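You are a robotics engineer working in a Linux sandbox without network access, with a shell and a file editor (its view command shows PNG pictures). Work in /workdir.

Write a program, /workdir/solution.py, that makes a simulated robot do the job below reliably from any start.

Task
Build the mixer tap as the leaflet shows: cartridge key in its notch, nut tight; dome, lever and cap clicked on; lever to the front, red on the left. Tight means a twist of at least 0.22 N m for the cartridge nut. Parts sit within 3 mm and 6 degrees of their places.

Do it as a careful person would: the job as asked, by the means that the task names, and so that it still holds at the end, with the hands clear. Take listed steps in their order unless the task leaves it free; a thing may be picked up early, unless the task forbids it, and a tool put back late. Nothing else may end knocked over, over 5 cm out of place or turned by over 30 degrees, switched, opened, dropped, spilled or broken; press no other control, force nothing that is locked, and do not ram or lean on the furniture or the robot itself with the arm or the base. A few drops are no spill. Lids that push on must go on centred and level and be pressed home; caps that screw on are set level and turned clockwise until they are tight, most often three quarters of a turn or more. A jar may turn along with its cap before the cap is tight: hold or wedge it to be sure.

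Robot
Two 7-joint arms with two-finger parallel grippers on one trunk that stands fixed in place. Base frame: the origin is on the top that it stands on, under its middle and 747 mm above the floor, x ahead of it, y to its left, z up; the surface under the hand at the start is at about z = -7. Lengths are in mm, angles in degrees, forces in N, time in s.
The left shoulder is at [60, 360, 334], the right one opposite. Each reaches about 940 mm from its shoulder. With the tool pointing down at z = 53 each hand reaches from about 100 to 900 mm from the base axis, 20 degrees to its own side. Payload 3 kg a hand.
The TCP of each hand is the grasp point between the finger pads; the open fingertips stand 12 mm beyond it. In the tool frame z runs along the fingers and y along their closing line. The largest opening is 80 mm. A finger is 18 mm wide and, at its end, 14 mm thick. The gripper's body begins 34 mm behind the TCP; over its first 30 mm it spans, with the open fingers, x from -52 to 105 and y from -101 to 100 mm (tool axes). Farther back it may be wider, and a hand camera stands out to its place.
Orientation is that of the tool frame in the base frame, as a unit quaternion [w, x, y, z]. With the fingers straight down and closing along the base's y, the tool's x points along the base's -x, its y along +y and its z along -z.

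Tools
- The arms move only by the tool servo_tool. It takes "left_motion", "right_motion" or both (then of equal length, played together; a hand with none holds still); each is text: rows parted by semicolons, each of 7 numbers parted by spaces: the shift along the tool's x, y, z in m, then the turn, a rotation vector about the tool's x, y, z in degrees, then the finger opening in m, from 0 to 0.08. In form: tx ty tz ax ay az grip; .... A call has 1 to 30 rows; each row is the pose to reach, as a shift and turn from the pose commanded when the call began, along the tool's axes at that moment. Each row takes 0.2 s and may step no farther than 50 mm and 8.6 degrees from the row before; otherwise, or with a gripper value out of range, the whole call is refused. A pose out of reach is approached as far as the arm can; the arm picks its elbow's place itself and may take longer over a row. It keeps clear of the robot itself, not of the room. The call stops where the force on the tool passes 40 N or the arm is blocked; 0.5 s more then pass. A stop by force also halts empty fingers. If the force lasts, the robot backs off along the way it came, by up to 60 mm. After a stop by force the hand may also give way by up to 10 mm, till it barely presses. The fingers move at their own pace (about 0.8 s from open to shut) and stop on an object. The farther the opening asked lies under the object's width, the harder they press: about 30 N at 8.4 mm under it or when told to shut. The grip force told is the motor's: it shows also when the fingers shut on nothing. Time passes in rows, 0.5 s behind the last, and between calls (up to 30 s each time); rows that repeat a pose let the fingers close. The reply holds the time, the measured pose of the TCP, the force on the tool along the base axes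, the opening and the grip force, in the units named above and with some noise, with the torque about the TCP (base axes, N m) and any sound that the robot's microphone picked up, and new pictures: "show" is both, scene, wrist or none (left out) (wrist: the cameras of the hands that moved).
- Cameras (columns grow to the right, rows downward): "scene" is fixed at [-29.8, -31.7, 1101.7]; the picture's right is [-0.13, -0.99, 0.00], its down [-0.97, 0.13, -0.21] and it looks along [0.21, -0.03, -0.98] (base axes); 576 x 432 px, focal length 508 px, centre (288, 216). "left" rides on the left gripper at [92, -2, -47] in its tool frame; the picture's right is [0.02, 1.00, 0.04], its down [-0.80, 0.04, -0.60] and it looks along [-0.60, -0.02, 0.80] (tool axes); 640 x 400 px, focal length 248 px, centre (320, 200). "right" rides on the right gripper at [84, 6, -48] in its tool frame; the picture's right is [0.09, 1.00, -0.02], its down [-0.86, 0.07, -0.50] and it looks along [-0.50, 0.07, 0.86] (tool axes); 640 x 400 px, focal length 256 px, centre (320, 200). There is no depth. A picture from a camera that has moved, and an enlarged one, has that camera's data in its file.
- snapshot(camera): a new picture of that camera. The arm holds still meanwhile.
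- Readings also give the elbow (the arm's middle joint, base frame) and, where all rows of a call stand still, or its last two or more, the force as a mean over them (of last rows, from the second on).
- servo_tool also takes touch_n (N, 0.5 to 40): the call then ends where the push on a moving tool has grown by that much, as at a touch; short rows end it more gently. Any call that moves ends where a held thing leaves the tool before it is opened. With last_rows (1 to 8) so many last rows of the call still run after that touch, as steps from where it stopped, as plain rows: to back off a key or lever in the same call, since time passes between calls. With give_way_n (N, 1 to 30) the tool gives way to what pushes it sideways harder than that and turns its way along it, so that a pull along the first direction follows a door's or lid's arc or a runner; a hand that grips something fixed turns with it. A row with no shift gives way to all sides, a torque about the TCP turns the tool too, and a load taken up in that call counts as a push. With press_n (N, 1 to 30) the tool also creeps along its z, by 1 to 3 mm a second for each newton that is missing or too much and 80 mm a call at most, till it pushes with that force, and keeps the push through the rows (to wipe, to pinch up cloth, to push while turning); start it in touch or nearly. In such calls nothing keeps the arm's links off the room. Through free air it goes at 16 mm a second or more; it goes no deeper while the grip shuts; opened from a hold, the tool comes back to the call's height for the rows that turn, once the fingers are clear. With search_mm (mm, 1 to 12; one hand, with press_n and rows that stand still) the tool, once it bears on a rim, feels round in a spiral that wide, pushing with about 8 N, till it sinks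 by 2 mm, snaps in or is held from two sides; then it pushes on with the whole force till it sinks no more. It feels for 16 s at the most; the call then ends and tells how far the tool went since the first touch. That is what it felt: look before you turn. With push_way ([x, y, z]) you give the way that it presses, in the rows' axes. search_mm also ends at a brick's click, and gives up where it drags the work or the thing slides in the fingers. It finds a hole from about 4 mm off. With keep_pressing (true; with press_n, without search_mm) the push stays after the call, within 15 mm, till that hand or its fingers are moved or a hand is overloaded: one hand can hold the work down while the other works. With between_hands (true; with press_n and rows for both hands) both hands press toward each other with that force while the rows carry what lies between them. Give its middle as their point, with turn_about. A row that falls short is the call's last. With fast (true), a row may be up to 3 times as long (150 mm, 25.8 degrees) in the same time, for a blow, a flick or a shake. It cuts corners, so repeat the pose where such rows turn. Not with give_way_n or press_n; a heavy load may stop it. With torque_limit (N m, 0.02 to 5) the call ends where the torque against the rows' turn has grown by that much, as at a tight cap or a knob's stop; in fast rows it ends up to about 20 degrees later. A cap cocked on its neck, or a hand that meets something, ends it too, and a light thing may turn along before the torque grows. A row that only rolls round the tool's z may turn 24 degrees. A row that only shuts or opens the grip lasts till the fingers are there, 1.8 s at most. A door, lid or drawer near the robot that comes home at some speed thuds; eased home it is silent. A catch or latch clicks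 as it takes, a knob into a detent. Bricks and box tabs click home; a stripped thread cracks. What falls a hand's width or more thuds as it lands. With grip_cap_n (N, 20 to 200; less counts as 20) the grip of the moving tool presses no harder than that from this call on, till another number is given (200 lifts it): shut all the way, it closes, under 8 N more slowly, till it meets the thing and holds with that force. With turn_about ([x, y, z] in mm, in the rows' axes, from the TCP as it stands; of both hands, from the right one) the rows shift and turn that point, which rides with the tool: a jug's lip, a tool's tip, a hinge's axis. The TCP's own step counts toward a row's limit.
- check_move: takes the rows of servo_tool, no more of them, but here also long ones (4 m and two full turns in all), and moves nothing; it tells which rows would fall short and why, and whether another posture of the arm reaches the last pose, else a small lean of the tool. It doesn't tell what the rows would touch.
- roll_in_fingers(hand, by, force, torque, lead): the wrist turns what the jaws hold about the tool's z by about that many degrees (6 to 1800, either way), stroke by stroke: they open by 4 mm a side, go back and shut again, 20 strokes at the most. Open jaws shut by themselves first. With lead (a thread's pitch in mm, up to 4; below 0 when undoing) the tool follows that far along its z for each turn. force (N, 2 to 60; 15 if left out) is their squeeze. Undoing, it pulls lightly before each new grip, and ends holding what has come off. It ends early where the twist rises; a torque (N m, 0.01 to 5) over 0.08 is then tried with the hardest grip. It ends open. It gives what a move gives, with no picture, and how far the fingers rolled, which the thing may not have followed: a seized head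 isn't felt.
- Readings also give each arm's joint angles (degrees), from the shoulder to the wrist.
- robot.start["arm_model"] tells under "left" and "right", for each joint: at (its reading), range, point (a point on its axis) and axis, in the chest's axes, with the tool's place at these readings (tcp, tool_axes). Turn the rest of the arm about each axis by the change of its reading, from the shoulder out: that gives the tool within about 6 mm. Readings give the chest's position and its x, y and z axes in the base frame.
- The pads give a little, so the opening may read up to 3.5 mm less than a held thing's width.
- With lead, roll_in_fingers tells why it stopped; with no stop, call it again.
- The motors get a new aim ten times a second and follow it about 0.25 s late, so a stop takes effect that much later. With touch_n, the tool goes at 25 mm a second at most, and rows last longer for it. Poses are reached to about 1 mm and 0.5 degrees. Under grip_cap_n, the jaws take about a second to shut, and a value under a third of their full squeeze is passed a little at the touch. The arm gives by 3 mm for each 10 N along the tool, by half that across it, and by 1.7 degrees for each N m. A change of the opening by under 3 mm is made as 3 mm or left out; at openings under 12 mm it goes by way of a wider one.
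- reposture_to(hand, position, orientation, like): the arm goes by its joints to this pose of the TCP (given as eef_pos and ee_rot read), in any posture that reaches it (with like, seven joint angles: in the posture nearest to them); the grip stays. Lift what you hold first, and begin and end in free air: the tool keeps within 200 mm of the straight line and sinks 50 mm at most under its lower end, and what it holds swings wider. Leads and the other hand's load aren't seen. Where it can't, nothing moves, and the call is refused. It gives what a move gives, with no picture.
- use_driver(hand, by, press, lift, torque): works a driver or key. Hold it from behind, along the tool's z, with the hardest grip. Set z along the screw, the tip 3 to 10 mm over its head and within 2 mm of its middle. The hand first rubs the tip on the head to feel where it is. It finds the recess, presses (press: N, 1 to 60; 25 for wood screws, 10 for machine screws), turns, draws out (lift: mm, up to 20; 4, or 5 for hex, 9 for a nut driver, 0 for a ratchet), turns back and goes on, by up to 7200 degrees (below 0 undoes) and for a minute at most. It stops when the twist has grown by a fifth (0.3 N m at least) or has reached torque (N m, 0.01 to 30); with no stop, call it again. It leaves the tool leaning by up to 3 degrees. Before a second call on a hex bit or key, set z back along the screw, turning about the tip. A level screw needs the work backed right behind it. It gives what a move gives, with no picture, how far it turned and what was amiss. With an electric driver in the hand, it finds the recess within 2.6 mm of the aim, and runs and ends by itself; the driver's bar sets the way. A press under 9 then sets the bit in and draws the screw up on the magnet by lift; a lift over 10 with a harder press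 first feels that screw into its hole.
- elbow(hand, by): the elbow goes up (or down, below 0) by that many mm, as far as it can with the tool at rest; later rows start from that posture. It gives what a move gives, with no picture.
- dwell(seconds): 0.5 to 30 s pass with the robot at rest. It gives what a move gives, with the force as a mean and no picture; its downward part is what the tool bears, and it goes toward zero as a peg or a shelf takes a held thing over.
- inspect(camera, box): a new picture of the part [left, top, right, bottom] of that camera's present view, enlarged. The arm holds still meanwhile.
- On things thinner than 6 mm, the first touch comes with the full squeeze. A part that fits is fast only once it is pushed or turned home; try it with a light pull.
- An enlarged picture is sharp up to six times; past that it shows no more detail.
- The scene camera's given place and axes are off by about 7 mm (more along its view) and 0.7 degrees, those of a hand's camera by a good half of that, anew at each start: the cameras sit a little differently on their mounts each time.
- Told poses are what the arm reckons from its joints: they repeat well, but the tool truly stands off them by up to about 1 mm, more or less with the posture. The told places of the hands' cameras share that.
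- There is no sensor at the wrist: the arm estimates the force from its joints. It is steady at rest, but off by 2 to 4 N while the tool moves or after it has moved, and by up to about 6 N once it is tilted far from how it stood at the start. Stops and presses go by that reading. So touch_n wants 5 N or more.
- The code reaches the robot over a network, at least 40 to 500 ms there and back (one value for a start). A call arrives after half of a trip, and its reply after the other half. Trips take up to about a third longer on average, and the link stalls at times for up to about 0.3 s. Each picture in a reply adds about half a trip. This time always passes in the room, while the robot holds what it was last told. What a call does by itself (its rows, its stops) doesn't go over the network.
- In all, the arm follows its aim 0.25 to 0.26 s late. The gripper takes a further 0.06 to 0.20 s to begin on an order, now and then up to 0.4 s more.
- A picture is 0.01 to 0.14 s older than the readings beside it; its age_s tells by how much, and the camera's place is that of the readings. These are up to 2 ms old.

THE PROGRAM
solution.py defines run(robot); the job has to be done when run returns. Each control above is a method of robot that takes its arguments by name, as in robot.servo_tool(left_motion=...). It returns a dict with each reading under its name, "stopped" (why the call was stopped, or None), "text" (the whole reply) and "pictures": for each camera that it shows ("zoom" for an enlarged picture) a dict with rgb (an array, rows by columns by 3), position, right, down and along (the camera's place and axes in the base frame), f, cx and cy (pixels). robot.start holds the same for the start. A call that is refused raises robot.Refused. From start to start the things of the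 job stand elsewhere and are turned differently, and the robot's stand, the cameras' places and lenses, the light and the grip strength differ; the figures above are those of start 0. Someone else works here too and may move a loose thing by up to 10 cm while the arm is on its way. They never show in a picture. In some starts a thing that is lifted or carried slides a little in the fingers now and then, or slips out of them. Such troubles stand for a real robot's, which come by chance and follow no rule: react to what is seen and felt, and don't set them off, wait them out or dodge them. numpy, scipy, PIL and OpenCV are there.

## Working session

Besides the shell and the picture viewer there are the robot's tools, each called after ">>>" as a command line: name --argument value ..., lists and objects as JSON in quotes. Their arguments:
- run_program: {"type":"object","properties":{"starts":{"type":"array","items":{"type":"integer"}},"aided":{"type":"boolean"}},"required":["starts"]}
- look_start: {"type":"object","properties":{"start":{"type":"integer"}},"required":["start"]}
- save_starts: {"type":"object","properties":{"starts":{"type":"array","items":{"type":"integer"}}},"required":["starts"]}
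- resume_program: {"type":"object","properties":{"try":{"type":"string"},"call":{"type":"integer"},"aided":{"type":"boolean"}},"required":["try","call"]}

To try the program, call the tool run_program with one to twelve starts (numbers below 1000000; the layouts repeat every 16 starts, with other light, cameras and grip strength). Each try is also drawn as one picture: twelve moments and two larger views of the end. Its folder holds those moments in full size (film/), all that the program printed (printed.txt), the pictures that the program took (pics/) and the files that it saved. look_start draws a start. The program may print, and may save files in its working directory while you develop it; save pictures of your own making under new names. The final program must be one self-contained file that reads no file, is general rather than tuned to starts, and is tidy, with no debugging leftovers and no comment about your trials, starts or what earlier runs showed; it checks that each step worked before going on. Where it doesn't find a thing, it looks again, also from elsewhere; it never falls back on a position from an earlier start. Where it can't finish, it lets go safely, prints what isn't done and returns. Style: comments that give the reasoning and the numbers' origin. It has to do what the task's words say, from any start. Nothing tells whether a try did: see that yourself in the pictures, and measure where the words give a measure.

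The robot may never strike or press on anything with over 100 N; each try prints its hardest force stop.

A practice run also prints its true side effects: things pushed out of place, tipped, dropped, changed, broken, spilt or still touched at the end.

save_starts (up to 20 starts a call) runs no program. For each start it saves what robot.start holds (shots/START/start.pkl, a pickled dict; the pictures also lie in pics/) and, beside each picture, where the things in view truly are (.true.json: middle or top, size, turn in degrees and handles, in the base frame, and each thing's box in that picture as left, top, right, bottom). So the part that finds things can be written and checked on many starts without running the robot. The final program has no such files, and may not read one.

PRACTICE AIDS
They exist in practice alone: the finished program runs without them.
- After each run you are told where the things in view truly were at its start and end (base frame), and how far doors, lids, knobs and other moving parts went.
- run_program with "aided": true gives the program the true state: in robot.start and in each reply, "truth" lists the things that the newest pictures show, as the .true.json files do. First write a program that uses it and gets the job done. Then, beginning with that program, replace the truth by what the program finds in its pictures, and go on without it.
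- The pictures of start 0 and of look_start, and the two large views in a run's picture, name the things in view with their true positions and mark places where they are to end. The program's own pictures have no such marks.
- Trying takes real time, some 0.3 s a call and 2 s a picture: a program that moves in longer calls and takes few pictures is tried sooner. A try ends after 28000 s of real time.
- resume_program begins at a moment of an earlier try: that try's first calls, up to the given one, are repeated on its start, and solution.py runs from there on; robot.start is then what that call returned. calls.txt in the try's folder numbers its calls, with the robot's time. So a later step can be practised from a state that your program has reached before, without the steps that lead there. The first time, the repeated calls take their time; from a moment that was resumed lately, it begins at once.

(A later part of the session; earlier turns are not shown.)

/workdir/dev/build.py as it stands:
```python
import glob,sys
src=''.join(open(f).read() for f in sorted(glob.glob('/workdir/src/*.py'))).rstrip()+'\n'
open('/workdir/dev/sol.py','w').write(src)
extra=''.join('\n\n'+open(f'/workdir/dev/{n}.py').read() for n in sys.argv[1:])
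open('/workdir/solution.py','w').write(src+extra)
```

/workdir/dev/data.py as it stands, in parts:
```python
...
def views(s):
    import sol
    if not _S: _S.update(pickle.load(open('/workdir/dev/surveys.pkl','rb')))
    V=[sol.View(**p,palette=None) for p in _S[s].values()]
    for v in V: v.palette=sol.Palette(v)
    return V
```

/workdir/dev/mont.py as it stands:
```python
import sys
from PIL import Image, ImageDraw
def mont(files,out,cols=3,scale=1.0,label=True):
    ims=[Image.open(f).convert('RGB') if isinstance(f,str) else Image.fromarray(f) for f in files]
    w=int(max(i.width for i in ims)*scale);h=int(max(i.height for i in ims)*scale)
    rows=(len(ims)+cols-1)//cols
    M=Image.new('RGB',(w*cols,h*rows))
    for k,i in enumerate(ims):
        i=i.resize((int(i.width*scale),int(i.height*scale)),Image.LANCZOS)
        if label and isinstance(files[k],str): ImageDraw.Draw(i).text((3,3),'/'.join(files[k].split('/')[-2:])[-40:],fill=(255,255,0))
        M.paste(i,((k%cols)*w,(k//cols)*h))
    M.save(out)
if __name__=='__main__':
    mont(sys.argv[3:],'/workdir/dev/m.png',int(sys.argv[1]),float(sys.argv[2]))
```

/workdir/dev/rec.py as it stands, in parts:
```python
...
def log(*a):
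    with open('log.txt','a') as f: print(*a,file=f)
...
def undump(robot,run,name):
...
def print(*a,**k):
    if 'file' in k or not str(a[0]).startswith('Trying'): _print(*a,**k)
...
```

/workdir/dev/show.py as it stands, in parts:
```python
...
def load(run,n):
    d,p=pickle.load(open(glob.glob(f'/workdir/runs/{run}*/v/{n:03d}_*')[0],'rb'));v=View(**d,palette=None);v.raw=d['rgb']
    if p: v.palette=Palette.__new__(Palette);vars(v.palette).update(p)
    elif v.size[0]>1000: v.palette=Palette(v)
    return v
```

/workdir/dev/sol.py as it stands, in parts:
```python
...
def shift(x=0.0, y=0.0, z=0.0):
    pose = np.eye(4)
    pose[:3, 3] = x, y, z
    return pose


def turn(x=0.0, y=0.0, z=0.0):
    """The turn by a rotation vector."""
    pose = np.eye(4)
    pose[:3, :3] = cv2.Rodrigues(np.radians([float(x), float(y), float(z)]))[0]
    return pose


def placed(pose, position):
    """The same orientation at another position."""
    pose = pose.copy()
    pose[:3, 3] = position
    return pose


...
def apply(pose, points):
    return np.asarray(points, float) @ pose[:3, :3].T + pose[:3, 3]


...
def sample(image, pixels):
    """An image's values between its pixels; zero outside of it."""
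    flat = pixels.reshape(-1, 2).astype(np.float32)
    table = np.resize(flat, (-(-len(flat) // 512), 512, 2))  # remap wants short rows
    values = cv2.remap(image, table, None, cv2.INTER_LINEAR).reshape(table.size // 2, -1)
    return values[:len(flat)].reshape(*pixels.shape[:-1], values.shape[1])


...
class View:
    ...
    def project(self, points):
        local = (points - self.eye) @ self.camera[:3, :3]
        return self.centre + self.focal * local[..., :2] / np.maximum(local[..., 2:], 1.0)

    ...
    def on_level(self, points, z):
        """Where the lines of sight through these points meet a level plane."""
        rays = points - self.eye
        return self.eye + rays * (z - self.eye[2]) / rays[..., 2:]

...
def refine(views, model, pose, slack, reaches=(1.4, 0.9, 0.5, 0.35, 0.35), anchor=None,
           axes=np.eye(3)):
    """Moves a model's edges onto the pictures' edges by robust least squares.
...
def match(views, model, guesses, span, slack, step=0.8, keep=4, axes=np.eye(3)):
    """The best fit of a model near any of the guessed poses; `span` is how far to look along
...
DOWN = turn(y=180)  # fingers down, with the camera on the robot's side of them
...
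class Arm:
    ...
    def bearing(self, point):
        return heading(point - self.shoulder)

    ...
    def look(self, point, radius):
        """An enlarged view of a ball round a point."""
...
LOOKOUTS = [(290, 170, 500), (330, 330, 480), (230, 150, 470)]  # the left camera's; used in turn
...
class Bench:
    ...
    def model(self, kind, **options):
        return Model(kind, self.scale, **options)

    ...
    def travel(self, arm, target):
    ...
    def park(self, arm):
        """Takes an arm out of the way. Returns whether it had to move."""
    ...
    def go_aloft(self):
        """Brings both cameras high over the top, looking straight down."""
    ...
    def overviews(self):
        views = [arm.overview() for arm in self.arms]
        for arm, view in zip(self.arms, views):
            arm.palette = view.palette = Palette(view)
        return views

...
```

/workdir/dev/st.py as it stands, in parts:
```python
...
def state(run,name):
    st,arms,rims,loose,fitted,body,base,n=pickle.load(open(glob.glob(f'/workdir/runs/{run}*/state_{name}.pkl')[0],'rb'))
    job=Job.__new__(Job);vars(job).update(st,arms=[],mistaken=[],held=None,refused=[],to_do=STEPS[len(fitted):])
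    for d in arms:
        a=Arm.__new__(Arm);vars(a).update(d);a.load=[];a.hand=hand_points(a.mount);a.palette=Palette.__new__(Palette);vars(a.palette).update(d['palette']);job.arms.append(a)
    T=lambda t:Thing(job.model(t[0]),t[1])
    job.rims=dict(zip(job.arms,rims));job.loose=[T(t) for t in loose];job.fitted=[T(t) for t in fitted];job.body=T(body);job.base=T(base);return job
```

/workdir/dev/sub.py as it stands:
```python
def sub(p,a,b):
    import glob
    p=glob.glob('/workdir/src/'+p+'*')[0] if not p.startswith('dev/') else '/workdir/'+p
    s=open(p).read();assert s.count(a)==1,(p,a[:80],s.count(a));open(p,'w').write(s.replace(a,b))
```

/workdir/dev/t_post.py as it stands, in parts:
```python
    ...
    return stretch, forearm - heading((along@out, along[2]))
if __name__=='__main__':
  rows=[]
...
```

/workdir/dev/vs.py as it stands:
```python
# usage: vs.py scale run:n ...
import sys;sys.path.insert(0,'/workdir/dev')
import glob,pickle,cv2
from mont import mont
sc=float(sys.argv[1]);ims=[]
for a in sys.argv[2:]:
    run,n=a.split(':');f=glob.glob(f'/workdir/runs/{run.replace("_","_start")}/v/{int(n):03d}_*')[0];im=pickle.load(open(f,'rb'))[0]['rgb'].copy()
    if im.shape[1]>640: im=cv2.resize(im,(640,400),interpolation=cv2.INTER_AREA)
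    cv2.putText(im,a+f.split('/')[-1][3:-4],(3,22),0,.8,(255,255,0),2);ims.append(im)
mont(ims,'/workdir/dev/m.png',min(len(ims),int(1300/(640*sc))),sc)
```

View /workdir/dev/m.png

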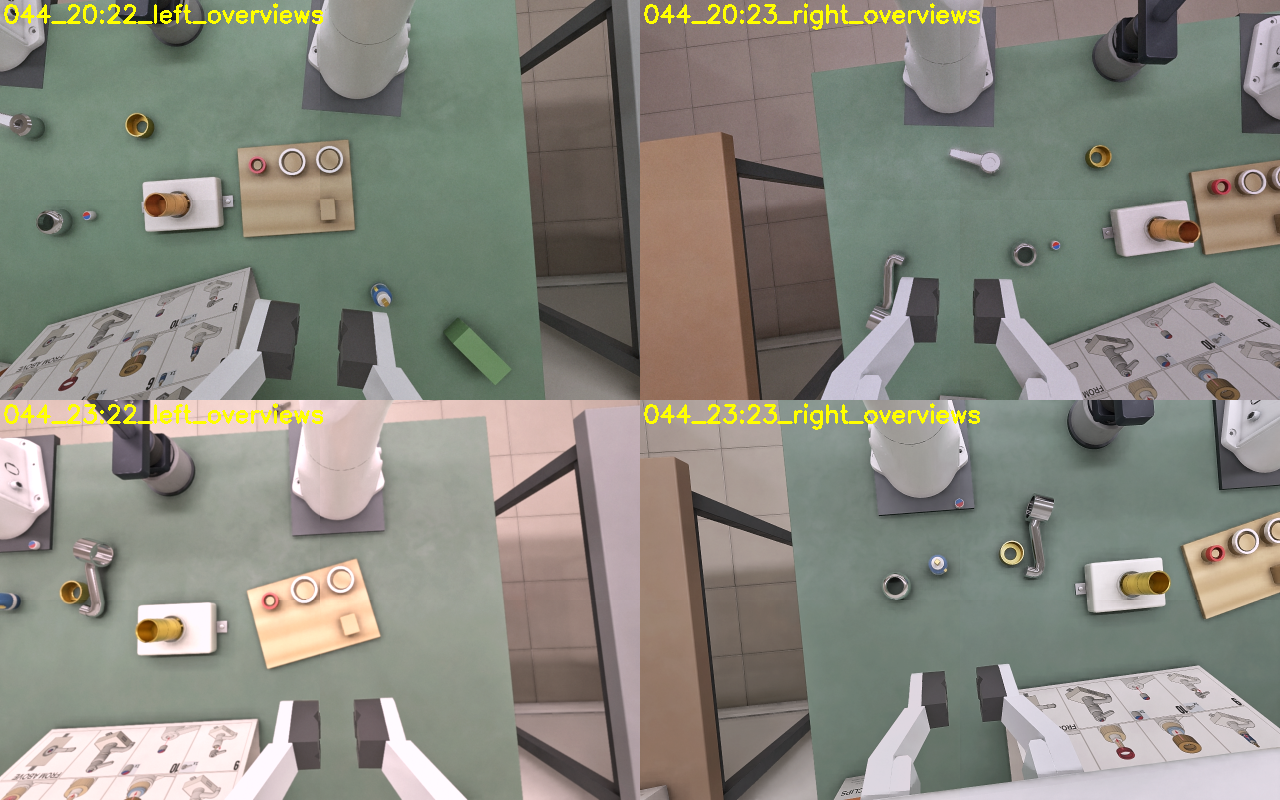

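```bash
cd /workdir && cat dev/show.py dev/st.py dev/sub.py dev/py; grep -E "LOCATE spout|HOLD spout|CENTRED" runs/041_start144/log.txt | cut -c1-140; for s in 20 21 25 29; do grep -E "DROP|STATE" runs/042_start$s/log.txt | grep -B1 STATE | grep DROP | cut -c1-120; done
```

```text
import sys,os;sys.path.insert(0,"/workdir/dev")
from sol import *;from data import *;from mont import mont
np.set_printoptions(suppress=True,precision=2,linewidth=200)
def crop(v,point,radius,fits=(),size=300,text=''):
    c=v.project(np.array(point,float));h=radius/v.pixel_size(np.array(point,float));k=size/2/h
    A=np.array([[k,0,size/2-k*c[0]],[0,k,size/2-k*c[1]]]);im=np.clip(cv2.warpAffine(getattr(v,'raw',v.image),A,(size,size),flags=cv2.INTER_CUBIC),0,255).astype(np.uint8)
    for (m,p),col in zip(fits,[(255,0,255),(0,255,255),(255,255,0)]):
        for u in v.project(m.edges(v,p)[0]): cv2.circle(im,tuple(np.round((A@np.r_[u,1])*4).astype(int).tolist()),3,col,-1,cv2.LINE_AA,2)
    cv2.putText(im,text,(3,14),0,.45,(255,255,0));return im
def load(run,n):
    d,p=pickle.load(open(glob.glob(f'/workdir/runs/{run}*/v/{n:03d}_*')[0],'rb'));v=View(**d,palette=None);v.raw=d['rgb']
    if p: v.palette=Palette.__new__(Palette);vars(v.palette).update(p)
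    elif v.size[0]>1000: v.palette=Palette(v)
    return v
import sys;sys.path.insert(0,'/workdir/dev')
from show import *
def state(run,name):
    st,arms,rims,loose,fitted,body,base,n=pickle.load(open(glob.glob(f'/workdir/runs/{run}*/state_{name}.pkl')[0],'rb'))
    job=Job.__new__(Job);vars(job).update(st,arms=[],mistaken=[],held=None,refused=[],to_do=STEPS[len(fitted):])
    for d in arms:
        a=Arm.__new__(Arm);vars(a).update(d);a.load=[];a.hand=hand_points(a.mount);a.palette=Palette.__new__(Palette);vars(a.palette).update(d['palette']);job.arms.append(a)
    T=lambda t:Thing(job.model(t[0]),t[1])
    job.rims=dict(zip(job.arms,rims));job.loose=[T(t) for t in loose];job.fitted=[T(t) for t in fitted];job.body=T(body);job.base=T(base);return job
def sub(p,a,b):
    import glob
    p=glob.glob('/workdir/src/'+p+'*')[0] if not p.startswith('dev/') else '/workdir/'+p
    s=open(p).read();assert s.count(a)==1,(p,a[:80],s.count(a));open(p,'w').write(s.replace(a,b))
#!/bin/bash
PYTHONPATH=$PYTHONPATH:/workdir/dev exec python3 "$@"
LOCATE spout v27 [208.1 -92.7 28.9|y4.7 l7.4] -> [204.6 -92.8 31.4|y4.5 l13.1] 0.89 True
LOCATE spout v30 [185.8 -74.3 26.9|y22.3 l11.2] -> [182.5 -75.4 30.5|y21.0 l9.8] 0.83 True
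LOCATE spout v31 [182.5 -75.4 30.5|y21.0 l9.8] -> [182.2 -75.3 30.3|y-74.1 l9.8] 0.83 True
LOCATE spout v32 [182.2 -75.3 30.3|y-74.1 l9.8] -> [183.3 -74.4 30.4|y39.1 l10.3] 0.75 True
LOCATE spout v33 [183.3 -74.4 30.4|y39.1 l10.3] -> [184.2 -74.6 30.3|y27.0 l10.8] 0.76 True
HOLD spout v34 [-0.9  0.  -0.2] [-0.3 -0.9 -0.2] 0.77 w 48.1
CENTRED left 13
DROP lever [453.  -5. 129.] piv 10 ([368.0, -39.0, 16.0], 11.0, 'TILT', 90) call 263
DROP ring [351. 119. 121.] piv 0 ([320.0, 232.0, 10.0], 28.0, 'TILT', 180) call 503
DROP spout [333.   2. 147.] piv 28 ([308.0, 91.0, 18.0], 24.0, 'TILT', 90) call 156
DROP lever [447. -60. 122.] piv -19 ([493.0, 19.0, 7.0], -8.0, 'TILT', 177) call 212
DROP cap [ 413. -141.   97.] piv 0 ([381.0, -150.0, 29.0], 137.0, 'TILT', 180) call 342
DROP spout [398. 161. 159.] piv -45 ([467.0, 120.0, 15.0], 159.0, 'TILT', 170) call 117
DROP lever [ 283. -183.  124.] piv 27 ([393.0, -370.0, 13.0], -57.0, 'TILT', 90) call 145
DROP spout [330.  -3. 146.] piv 18 ([169.0, -70.0, 12.0], 99.0, 'TILT', 90) call 150
DROP lever [330.  33. 144.] piv 39 ([300.0, -8.0, 10.0], 166.0, 'TILT', 90) call 179
```

```bash
cd /workdir && ls runs/041_start144/film | tail -3; dev/py - <<'E'
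from show import *
ims=[load('041_start144',n).raw for n in (30,32)]
import glob
ims+=[cv2.resize(cv2.imread(f)[...,::-1],(640,400)) for f in sorted(glob.glob('runs/041_start144/film/*'))[-2:]]
mont(ims,'dev/m.png',2,.8)
E
grep -B22 CENTRED runs/041_start144/log.txt | grep -v err | cut -c1-90
```

```text
09_1057s.png
10_1237s.png
11_1468s.png
 #671 s l 13 {'touch_n': 8} [215.4,-181.8,67.3] w79.9 F[-1,1,0] T[0.04,-0.1,0.01] q[85,29,
 #672 s l 3  [215.3,-181.6,67.2] w44.8 F[-1,1,0] T[0.04,-0.1,0.0] q[85,29,-10,124,10,29,67
 #673 s l 3  [215.3,-181.6,67.2] w40.7 F[-1,1,0] T[0.05,-0.1,0.01] q[85,29,-10,124,10,29,6
 #674 s l 3  [215.3,-181.6,67.2] w36.6 F[-1,1,0] T[0.05,-0.09,0.01] q[85,29,-10,124,10,29,
 #675 s l 3  [215.3,-181.6,67.1] w32.9 F[-1,1,0] T[0.04,-0.1,0.02] q[85,29,-10,124,10,29,6
 #676 s l 3  [215.3,-181.6,67.1] w28.9 F[-1,1,0] T[0.05,-0.1,0.02] q[85,29,-10,124,10,29,6
 #677 s l 3  [215.3,-181.6,67.0] w24.8 F[-1,1,0] T[0.04,-0.09,0.01] q[85,29,-10,124,10,29,
 #678 s l 3  [215.3,-181.6,67.0] w20.7 F[-1,1,0] T[0.05,-0.09,0.02] q[85,29,-10,124,10,29,
 #679 s l 3  [215.3,-181.6,67.0] w16.6 F[-1,1,0] T[0.06,-0.08,0.01] q[85,29,-10,124,10,29,
 #680 s l 3  [215.3,-181.6,66.9] w79.5 F[-1,1,0] T[0.06,-0.09,0.01] q[85,29,-10,124,10,29,
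 #681 s l 6  [215.8,-181.4,126.8] w79.5 F[0,0,0] T[0.24,0.02,-0.24] q[86,21,-12,124,7,35,6
CENTRED left 13
```

View /workdir/dev/m.png

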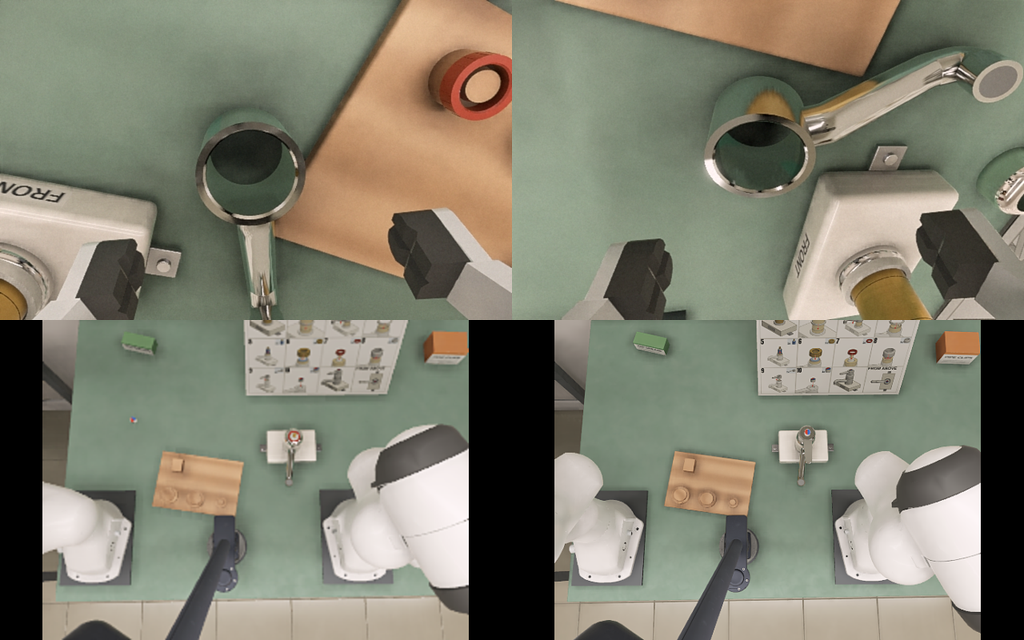

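```bash
cd /workdir; cat > dev/x3.py <<'E'
NAMES=dict(spout='swivel spout',cartridge='mixer cartridge',nut='cartridge nut',dome='dome cover',lever='mixer lever',cap='red and blue index cap')
def run(robot):
    job=undump(robot,'044_start23','o');r=job.arms[0].robot
    for a in job.arms: job.park(a)
    truth={t['name']:t for t in r.snapshot(camera='scene')['truth']}
    over={k:truth[n] for k,n in NAMES.items() if n in truth and truth[n]['tilt']>25}
    job.lookouts=itertools.cycle(LOOKOUTS);job.go_aloft();job.overviews()
    for k,t in over.items(): log('ZOOM',k,t['centre'],t['size'],t['yaw'],t['tilt'],[a.look(np.array(t['centre']),75).n for a in job.arms])
    for k,t in over.items():
        c=np.array(t['centre']);a=job.arms[int(c[1]<0)];job.park(job.arms[int(c[1]>=0)]);a.opening=80
        for tw in(-90,0,90):
            try: job.travel(a,shift(*c)@shift(z=85)@turn(z=a.bearing(c)+a.sign*(tw-45))@DOWN);log('NEAR',k,a.look(c,80 if k in('spout','lever') else 32).n)
            except Trouble: pass
E
python3 dev/build.py rec x3 guard
```

```text
(no output)
```

>>> resume_program --try "044_start23" --call 297 --aided true

```text
start 23: the program ran to its end; ended at 455 s after 35 calls; force stops 0; side effects: tap handle on the floor; tap cartridge was dropped, not set down; tap handle was dropped, not set down; tap spout was dropped, not set down; tap nut was dropped, not set down; picture: runs/045_start23/film.png
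truly, at the start (base frame, mm): glide ring middle [257.0, 355.0, 16.0], turned -76.0 degrees; swivel spout middle [442.0, 228.0, 18.0], turned -23.0 degrees; glide ring middle [273.0, 284.0, 16.0], turned -84.0 degrees; mixer cartridge middle [116.0, 13.0, 26.0], turned -77.0 degrees; heat stop ring middle [292.0, 216.0, 17.0], turned -76.0 degrees; cartridge nut middle [428.0, -11.0, 3.0], turned 63.0 degrees; dome cover middle [370.0, -434.0, 8.0], turned -116.0 degrees; mixer lever middle [187.0, -68.0, 11.0], turned 165.0 degrees; red and blue index cap middle [222.0, -253.0, 1.0], turned -120.0 degrees; leaflet middle [622.0, -27.0, 127.0], turned -89.0 degrees; tap parts board middle [320.0, 297.0, 11.0], turned -76.0 degrees; tap grease carton middle [707.0, 555.0, 13.0], turned -136.0 degrees
truly, at the end (base frame, mm):
```

```bash
cd /workdir && grep -E "ZOOM|NEAR" runs/045_start23/log.txt; ls runs/045_start23 runs/045_start23/pics | head -30
```

```text
runs/045_start23:
calls.txt
film
film.png
log.txt
pics
printed.txt
solution.py
v

runs/045_start23/pics:
337_left.json
337_left.png
351_scene.json
351_scene.png
364_left.json
364_left.png
365_zoom.json
365_zoom.png
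366_zoom.json
366_zoom.png
367_zoom.json
367_zoom.png
368_zoom.json
368_zoom.png
369_right.json
369_right.png
370_zoom.json
370_zoom.png
371_zoom.json
```

View /workdir/runs/045_start23/film.png

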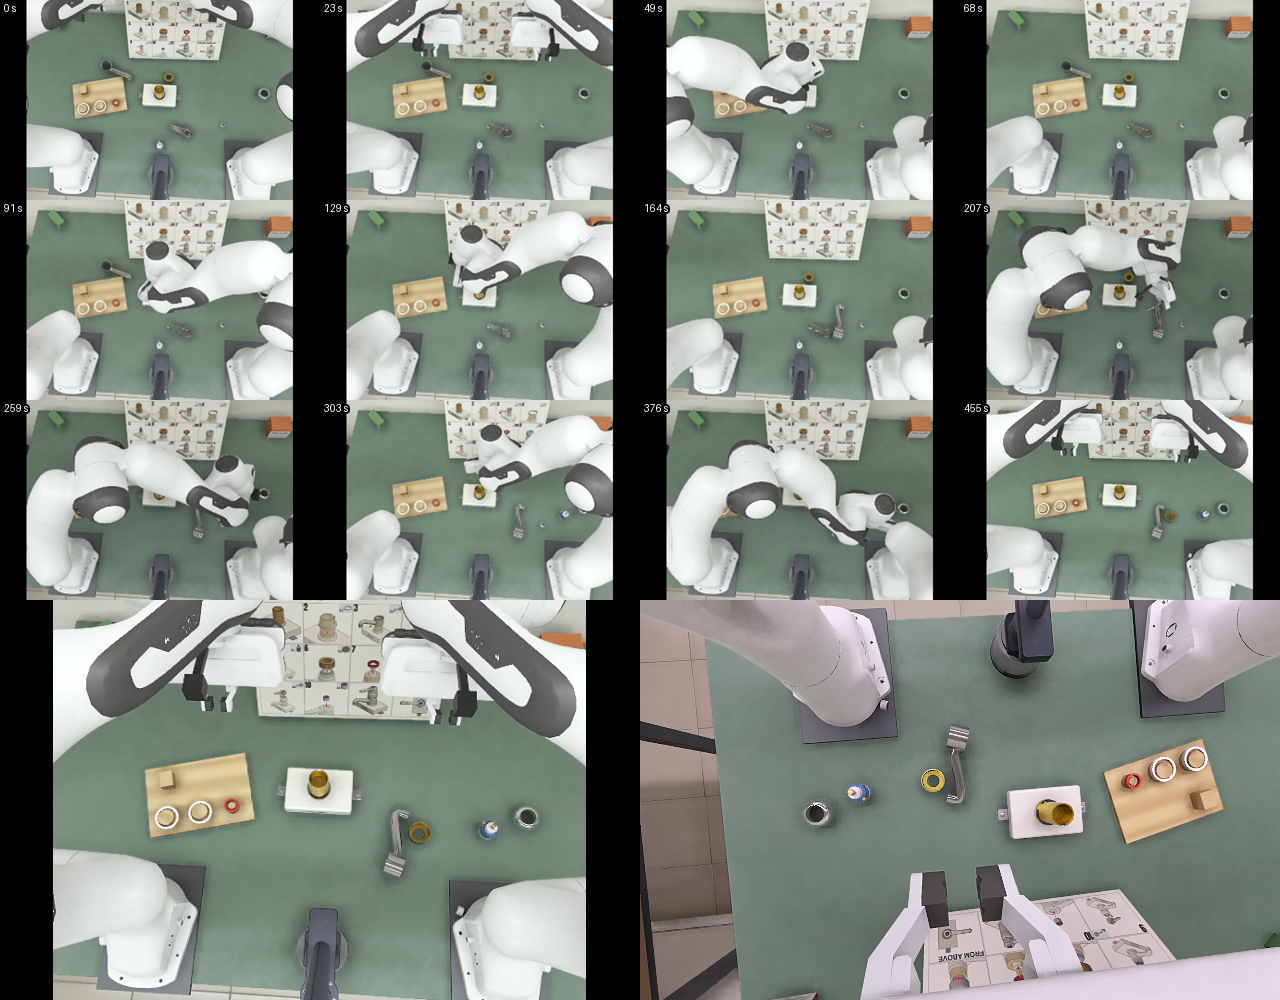

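```bash
cd /workdir && dev/py - <<'E'
from st import *
job=state('044_start23','o');v=load('044_start23',23)
for name,(u,w),z in (('spout',(1037-640,535-400),18),('nut',(1012-640,553-400),12),('cap',(959-640,503-400),20)):
    px=np.array([u,w])*2.;p=apply(v.camera,np.r_[(px-v.centre)/v.focal,1]*100);print(name,v.on_level(p,job.table+z))
E
dev/py - <<'E'
from sub import sub
sub('dev/x3.py',"""    for a in job.arms: job.park(a)
    truth={t['name']:t for t in r.snapshot(camera='scene')['truth']}
    over={k:truth[n] for k,n in NAMES.items() if n in truth and truth[n]['tilt']>25}
""","""    log('TRUTH',[(t['name'],t['tilt']) for t in r.snapshot(camera='scene')['truth']])
    over={k:dict(centre=c,size=0,yaw=0,tilt=0) for k,c in dict(spout=(203,-132,12),nut=(222,-183,5)).items()}
""")
E
```

```text
spout [ 224.89 -144.82   13.03]
nut [ 254.82 -195.77    7.03]
cap [ 151.94 -291.89   15.03]
```

```bash
cd /workdir && sed -i 's/spout=(203,-132,12),nut=(222,-183,5)/spout=(225,-145,13),nut=(255,-196,5)/' dev/x3.py && python3 dev/build.py rec x3 guard
```

```text
(no output)
```

>>> resume_program --try "044_start23" --call 297 --aided true

```text
start 23: the program ran to its end; ended at 456 s after 70 calls; force stops 0; side effects: tap handle on the floor; tap cartridge was dropped, not set down; tap handle was dropped, not set down; tap spout was dropped, not set down; tap nut was dropped, not set down; picture: runs/046_start23/film.png
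truly, at the start (base frame, mm): glide ring middle [257.0, 355.0, 16.0], turned -76.0 degrees; swivel spout middle [442.0, 228.0, 18.0], turned -23.0 degrees; glide ring middle [273.0, 284.0, 16.0], turned -84.0 degrees; mixer cartridge middle [116.0, 13.0, 26.0], turned -77.0 degrees; heat stop ring middle [292.0, 216.0, 17.0], turned -76.0 degrees; cartridge nut middle [428.0, -11.0, 3.0], turned 63.0 degrees; dome cover middle [370.0, -434.0, 8.0], turned -116.0 degrees; mixer lever middle [187.0, -68.0, 11.0], turned 165.0 degrees; red and blue index cap middle [222.0, -253.0, 1.0], turned -120.0 degrees; leaflet middle [622.0, -27.0, 127.0], turned -89.0 degrees; tap parts board middle [320.0, 297.0, 11.0], turned -76.0 degrees; tap grease carton middle [707.0, 555.0, 13.0], turned -136.0 degrees
truly, at the end (base frame, mm):
```

```bash
cd /workdir && grep -E "ZOOM|NEAR|TRUTH" runs/046_start23/log.txt; python3 dev/vs.py 0.66 046_23:3 046_23:4 046_23:6 046_23:7 046_23:8 046_23:9 046_23:10 046_23:11 046_23:12
```

```text
TRUTH []
ZOOM spout (225, -145, 13) 0 0 0 [3, 4]
ZOOM nut (255, -196, 5) 0 0 0 [5, 6]Traceback (most recent call last):
  File "/workdir/dev/vs.py", line 7, in <module>
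    run,n=a.split(':');f=glob.glob(f'/workdir/runs/{run.replace("_","_start")}/v/{int(n):03d}_*')[0];im=pickle.load(open(f,'rb'))[0]['rgb'].copy()
                         ~~~~~~~~~~~~~~~~~~~~~~~~~~~~~~~~~~~~~~~~~~~~~~~~~~~~~~~~~~~~~~~~~~~~~~~~^^^
IndexError: list index out of range
```

View /workdir/dev/m.png

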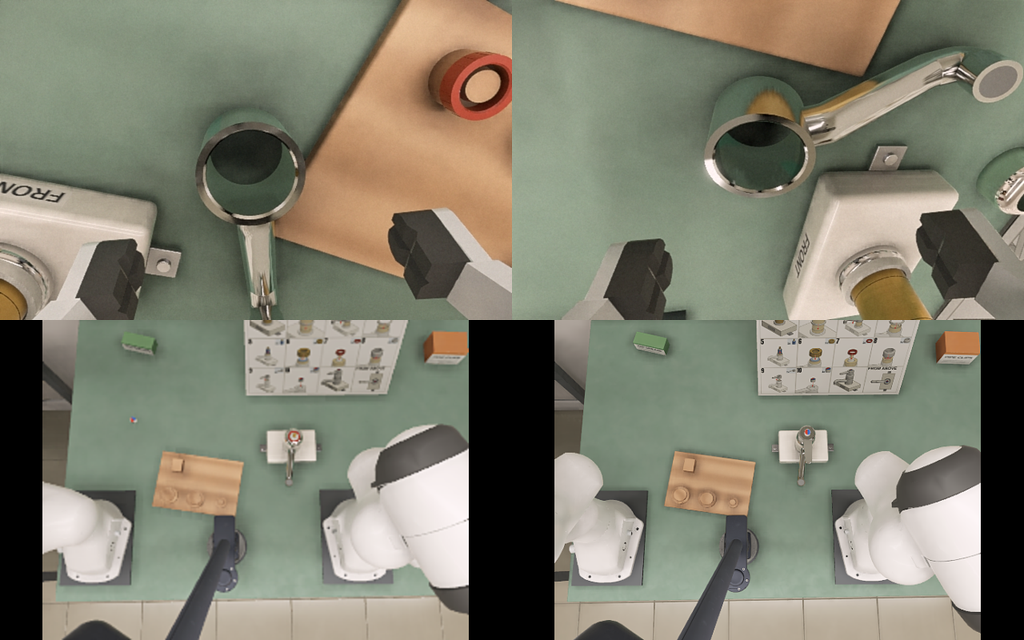

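```bash
cd /workdir && grep -v err runs/046_start23/log.txt | grep -v view | cut -c1-200 | sed -n '1,6p;14,24p'; sed -n '295,299p' runs/044_start23/calls.txt | cut -c1-100
```

```text
 #298 dwell r 1 {'seconds': 0.5} [373.9,-327.5,378.9] w14.4 F[-1,-2,1] T[0.41,0.05,0.02] q[-2,-19,6,130,3,104,3] 
TRUTH []
 #300 check_move l 10   every row is in reach
 #301 s l 5  [368.7,269.2,401.3] w13.5 F[1,-1,0] T[0.05,0.03,0.04] q[23,-20,-10,127,5,106,15] 
 #302 s l 5  [333.7,170.8,411.0] w13.5 F[1,0,1] T[0.07,0.06,0.06] q[30,-20,-4,127,14,105,26] 
 #303 s l 1  [333.9,171.2,410.9] w13.5 F[1,1,0] T[0.06,0.06,0.08] q[30,-20,-4,127,14,105,26] 
 #323 s l 7  [395.8,278.5,409.6] w13.5 F[-2,-1,2] T[0.16,-0.58,0.08] q[21,-21,-12,127,7,100,25] 
 #324 s l 7  [412.0,456.6,406.2] w13.5 F[0,-1,1] T[0.18,-0.32,0.07] q[10,-26,-24,129,-3,91,24] 
 #325 s l 7  [333.3,629.2,403.4] w13.5 F[2,-2,1] T[0.44,0.03,0.01] q[-4,-32,-34,132,-14,84,23] 
 #326 reposture_to l 1 {'hand': 'left', 'position': [333.6262992015002, 629.2439909019945, 403.2722061351144], 'orientation': [-0.06555007667199046, -0.44663767863850756, 0.8917097576095773, -0.032736
 #327 s l 6  [199.0,734.7,400.5] w13.5 F[1,2,3] T[-0.16,0.06,0.12] q[-45,-31,-21,137,-11,72,10] 
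 #328 s l 1  [199.5,734.5,400.2] w13.5 F[1,2,2] T[-0.18,0.05,0.12] q[-45,-31,-21,137,-11,72,10] 
 #329 check_move r 25   every row is in reach
 #330 s r 8  [320.1,-161.7,365.1] w80.1 F[-2,0,1] T[0.15,-0.09,0.25] q[17,-25,20,136,2,93,-15] 
 #331 s r 8  [299.8,-155.5,312.3] w80.1 F[1,-1,1] T[0.27,0.29,0.17] q[34,-39,12,157,-5,67,-66] 
 #332 s r 8  [280.5,-150.4,258.4] w80.1 F[0,-1,1] T[0.18,-0.01,0.2] q[52,-41,-9,167,-8,53,-126] 
 #333 s r 8  [261.1,-147.1,205.5] w80.1 F[0,0,3] T[0.14,0.08,0.19] q[54,-36,-10,173,-8,43,-129] 
295 418.3 s servo_tool
296 419.1 s servo_tool
297 419.1 s snapshot
298 419.2 s inspect
299 419.3 s inspect
```

```bash
cd /workdir && grep -v err runs/046_start23/log.txt | grep -v view | cut -c1-330 | sed -n '25,34p'
```

```text
 #334 s r 8  [241.1,-145.4,151.0] w80.1 F[2,-2,2] T[0.48,0.26,0.14] q[91,-37,-56,174,-50,41,-102] 
 #335 reposture_to r 1 {'hand': 'right', 'position': [241.3893289167509, -145.39075904163298, 151.43978783763842], 'orientation': [4.495165507538564e-05, 0.999112597279142, 0.04211903340051589, 5.4432360065818514e-05], 'like': [72.6, -37.2, -38.2, 173.8, -50.2, 40.9, -102.1]} [241.2,-145.4,151.2] w80.1 F[2,-2,2] T[0.48,0.26,0.14
 #336 s r 7  [236.5,-144.9,135.6] w80.1 F[0,0,0] T[0.04,0.04,0.23] q[96,-36,-64,174,-57,40,-98] right hand out of reach, approached as far as the arm can: row 3 (row 3: the arm would meet the robot's body; short by 4.0 mm and 0.0 degrees)
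 #337 s r 7  [236.4,-145.1,135.5] w80.1 F[0,0,0] T[0.08,0.06,0.21] q[96,-36,-64,174,-57,40,-98] right hand out of reach, approached as far as the arm can: row 1 (row 1: the arm would meet the robot's body; short by 26.0 mm and 1.0 degrees)
 #338 check_move r 14   right hand would fall short: row 2, 3, 4, 5, 6, 7, 8, 9, 10, 11, 12, 13, 14 (row 2: the arm would meet the robot's body; short by 1.0 mm and 6.0 degrees; another posture of the arm reaches the last pose)
 #339 check_move r 14   right hand would fall short: row 2, 3, 4, 5, 6, 7, 8, 9, 10, 11, 12, 13, 14 (row 2: the arm would meet the robot's body; short by 1.0 mm and 6.0 degrees; another posture of the arm reaches the last pose)
 #340 check_move r 14   right hand would fall short: row 2, 3, 4, 5, 6, 7, 8, 9, 10, 11, 12, 13, 14 (row 2: the arm would meet the robot's body; short by 1.0 mm and 6.0 degrees; another posture of the arm reaches the last pose)
 #341 check_move r 25   right hand would fall short: row 4, 5, 6, 7, 8, 9, 10, 11, 12, 13, 14, 15, 16, 17, 18, 19, 20, 21, 22, 23, 24, 25 (row 4: the arm would meet the robot's body; short by 4.0 mm and 0.0 degrees; another posture of the arm reaches the last pose)
 #342 check_move r 25   right hand would fall short: row 4, 5, 6, 7, 8, 9, 10, 11, 12, 13, 14, 15, 16, 17, 18, 19, 20, 21, 22, 23, 24, 25 (row 4: the arm would meet the robot's body; short by 4.0 mm and 0.0 degrees; another posture of the arm reaches the last pose)
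 #343 check_move r 25   right hand would fall short: row 4, 5, 6, 7, 8, 9, 10, 11, 12, 13, 14, 15, 16, 17, 18, 19, 20, 21, 22, 23, 24, 25 (row 4: the arm would meet the robot's body; short by 4.0 mm and 0.0 degrees; another posture of the arm reaches the last pose)
```

```bash
cd /workdir; sed -i 's/a=job.arms\[int(c\[1\]<0)\];job.park(job.arms\[int(c\[1\]>=0)\])/a=job.arms[0];job.park(job.arms[1])/' dev/x3.py && python3 dev/build.py rec x3 guard
```

```text
(no output)
```

>>> resume_program --try "044_start23" --call 297

```text
start 23: the program ran to its end; ended at 420 s after 2 calls; force stops 0; side effects: tap handle on the floor; tap cartridge was dropped, not set down; tap handle was dropped, not set down; tap spout was dropped, not set down; tap nut was dropped, not set down; picture: runs/047_start23/film.png
truly, at the start (base frame, mm): glide ring middle [257.0, 355.0, 16.0], turned -76.0 degrees; swivel spout middle [442.0, 228.0, 18.0], turned -23.0 degrees; glide ring middle [273.0, 284.0, 16.0], turned -84.0 degrees; mixer cartridge middle [116.0, 13.0, 26.0], turned -77.0 degrees; heat stop ring middle [292.0, 216.0, 17.0], turned -76.0 degrees; cartridge nut middle [428.0, -11.0, 3.0], turned 63.0 degrees; dome cover middle [370.0, -434.0, 8.0], turned -116.0 degrees; mixer lever middle [187.0, -68.0, 11.0], turned 165.0 degrees; red and blue index cap middle [222.0, -253.0, 1.0], turned -120.0 degrees; leaflet middle [622.0, -27.0, 127.0], turned -89.0 degrees; tap parts board middle [320.0, 297.0, 11.0], turned -76.0 degrees; tap grease carton middle [707.0, 555.0, 13.0], turned -136.0 degrees
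truly, at the end (base frame, mm): 
CRASH KeyError('truth') 2072
```

```bash
cd /workdir && grep -E "ZOOM|NEAR|TRUTH" runs/047_start23/log.txt; cat runs/047_start23/printed.txt | tail -2
```

```text
CRASH KeyError('truth') 2072
```

```bash
cd /workdir && sed -i "/log('TRUTH'/d" dev/x3.py && python3 dev/build.py rec x3 guard
```

```text
(no output)
```

>>> resume_program --try "044_start23" --call 297

```text
start 23: the program ran to its end; ended at 477 s after 65 calls; force stops 0; side effects: tap handle on the floor; tap cartridge was dropped, not set down; tap handle was dropped, not set down; tap spout was dropped, not set down; tap nut was dropped, not set down; picture: runs/048_start23/film.png
truly, at the start (base frame, mm): glide ring middle [257.0, 355.0, 16.0], turned -76.0 degrees; swivel spout middle [442.0, 228.0, 18.0], turned -23.0 degrees; glide ring middle [273.0, 284.0, 16.0], turned -84.0 degrees; mixer cartridge middle [116.0, 13.0, 26.0], turned -77.0 degrees; heat stop ring middle [292.0, 216.0, 17.0], turned -76.0 degrees; cartridge nut middle [428.0, -11.0, 3.0], turned 63.0 degrees; dome cover middle [370.0, -434.0, 8.0], turned -116.0 degrees; mixer lever middle [187.0, -68.0, 11.0], turned 165.0 degrees; red and blue index cap middle [222.0, -253.0, 1.0], turned -120.0 degrees; leaflet middle [622.0, -27.0, 127.0], turned -89.0 degrees; tap parts board middle [320.0, 297.0, 11.0], turned -76.0 degrees; tap grease carton middle [707.0, 555.0, 13.0], turned -136.0 degrees
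truly, at the end (base frame, mm):
```

```bash
cd /workdir && grep -E "ZOOM|NEAR" runs/048_start23/log.txt | tr '\n' ';'; python3 dev/vs.py 0.66 $(for f in runs/048_start23/v/*; do n=$(basename $f | cut -c1-3); [ $((10#$n)) -gt 2 ] && echo 048_23:$((10#$n)); done)
```

```text
ZOOM spout (225, -145, 13) 0 0 0 [3, 4];ZOOM nut (255, -196, 5) 0 0 0 [5, 6];NEAR spout 7;NEAR spout 8;NEAR spout 9;NEAR nut 10;NEAR nut 11;NEAR nut 12;
```

View /workdir/dev/m.png

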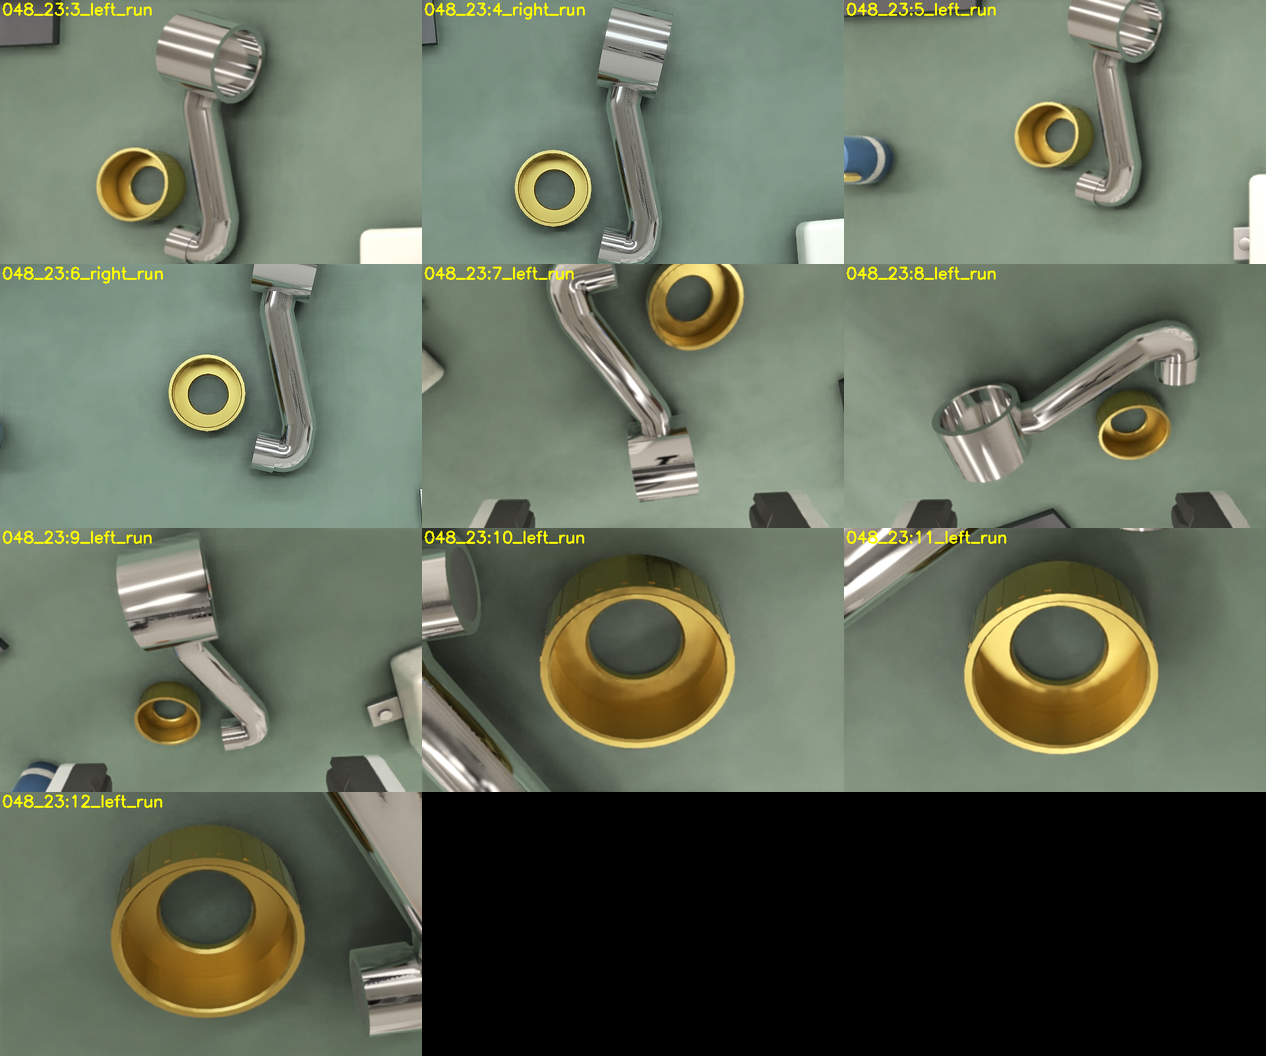

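```bash
cd /workdir && cat > dev/t_prof.py <<'E'
from st import *
def rect(v,pose,s,xr,zr,k=5,plane='xz',off=0):
    X,Z=np.meshgrid(np.arange(*xr,1/k),np.arange(zr[1],zr[0],-1/k))
    P=np.dstack([X,0*X+off,Z] if plane=='xz' else [X,Z,0*X+off])
    im=np.clip(sample(v.raw.astype(np.float32),v.project(apply(pose,P*s))),0,255).astype(np.uint8).copy()
    for x in range(xr[0],xr[1],10):
        for z in range(zr[0],zr[1],10): cv2.drawMarker(im,(int((x-xr[0])*k),int((zr[1]-z)*k)),(255,0,0) if x%50==0 or z==0 else (255,255,0),0,5)
    return im
def fit(job,kind,views,c,rolls,tip,circles,rods,z):
    m=job.model(kind);m.shape=replace(m.shape,circles=m.shape.circles+circles,rods=m.shape.rods+rods)
    g=[placed(turn(z=y)@turn(y=tip)@turn(x=r),(*c,job.table+z*job.scale))@shift(z=15*(abs(r)==90)) for r in rolls for y in range(0,360,4)]
    p,s=match(views[:1],m,g,(16,16,0),(9,9,1,2,4,5),2,6);p,s=refine(views,m,p,(3,3,2,3,5,3));print(kind,p[:3,3],np.degrees(np.arcsin(-p[2,:3])),s);return m,p
if __name__=='__main__':
    job=state('044_start23','o');V=[load('048_start23',n) for n in(8,7,9,3,4)]
    c=V[4].on_level(apply(V[4].camera,np.r_[(np.array([322,80])-V[4].centre)/V[4].focal,1]*100),20)
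    m,p=fit(job,'spout',V[:3],c[:2],(90,-90),7,[(25.65,-35.5)],[((0,0,-2),(0,0,-33),25.65)],25.65)
    p4,s=match(V[4:],m,[p],(5,5,0),(5,5,0,0,0,1));print(p4[:3,3],s)
    ims=[rect(V[4],p4,job.scale,(-30,150),(-40,30),6)]
    job=state('042_start20','dlever');v=load('042_start20',21)
    c=v.on_level(apply(v.camera,np.r_[(np.array([110,260])-v.centre)/v.focal,1]*100),20)
    m,p=fit(job,'lever',[v],c[:2],(90,-90),9,[(22.7,-27.1)],[((0,0,-6),(0,0,-25),22.7)],22.7)
    ims+=[rect(v,p,job.scale,(-30,150),(-40,30),6,off=9.5*np.sign(p[2,1]))]
    job=state('043_start171',7);v=load('043_start171',61)
    c=v.on_level(apply(v.camera,np.r_[(np.array([330,272])-v.centre)/v.focal,1]*100),22)
    m,p=fit(job,'lever',[v],c[:2],(180,),-3,[(22.7,-27.1)],[((0,0,-6),(0,0,-25),22.7)],1)
    ims+=[rect(v,p,job.scale,(-30,150),(-40,30),6,'xy',-27.1)]
    mont(ims,'dev/m.png',1,1)
E
dev/py dev/t_prof.py
```

```text
spout [ 183.55 -123.39   19.75] [ 5.56 84.43 -0.22] 0.4634677496838193
[ 186.85 -124.69   19.75] 0.4054656229372432
lever [397.1  -11.8   23.46] [ 10.25 -79.65  -1.38] 0.31061679026646555
lever [217.7  -31.    -4.05] [-3.31 -0.2  86.68] 0.7354785473582289
```

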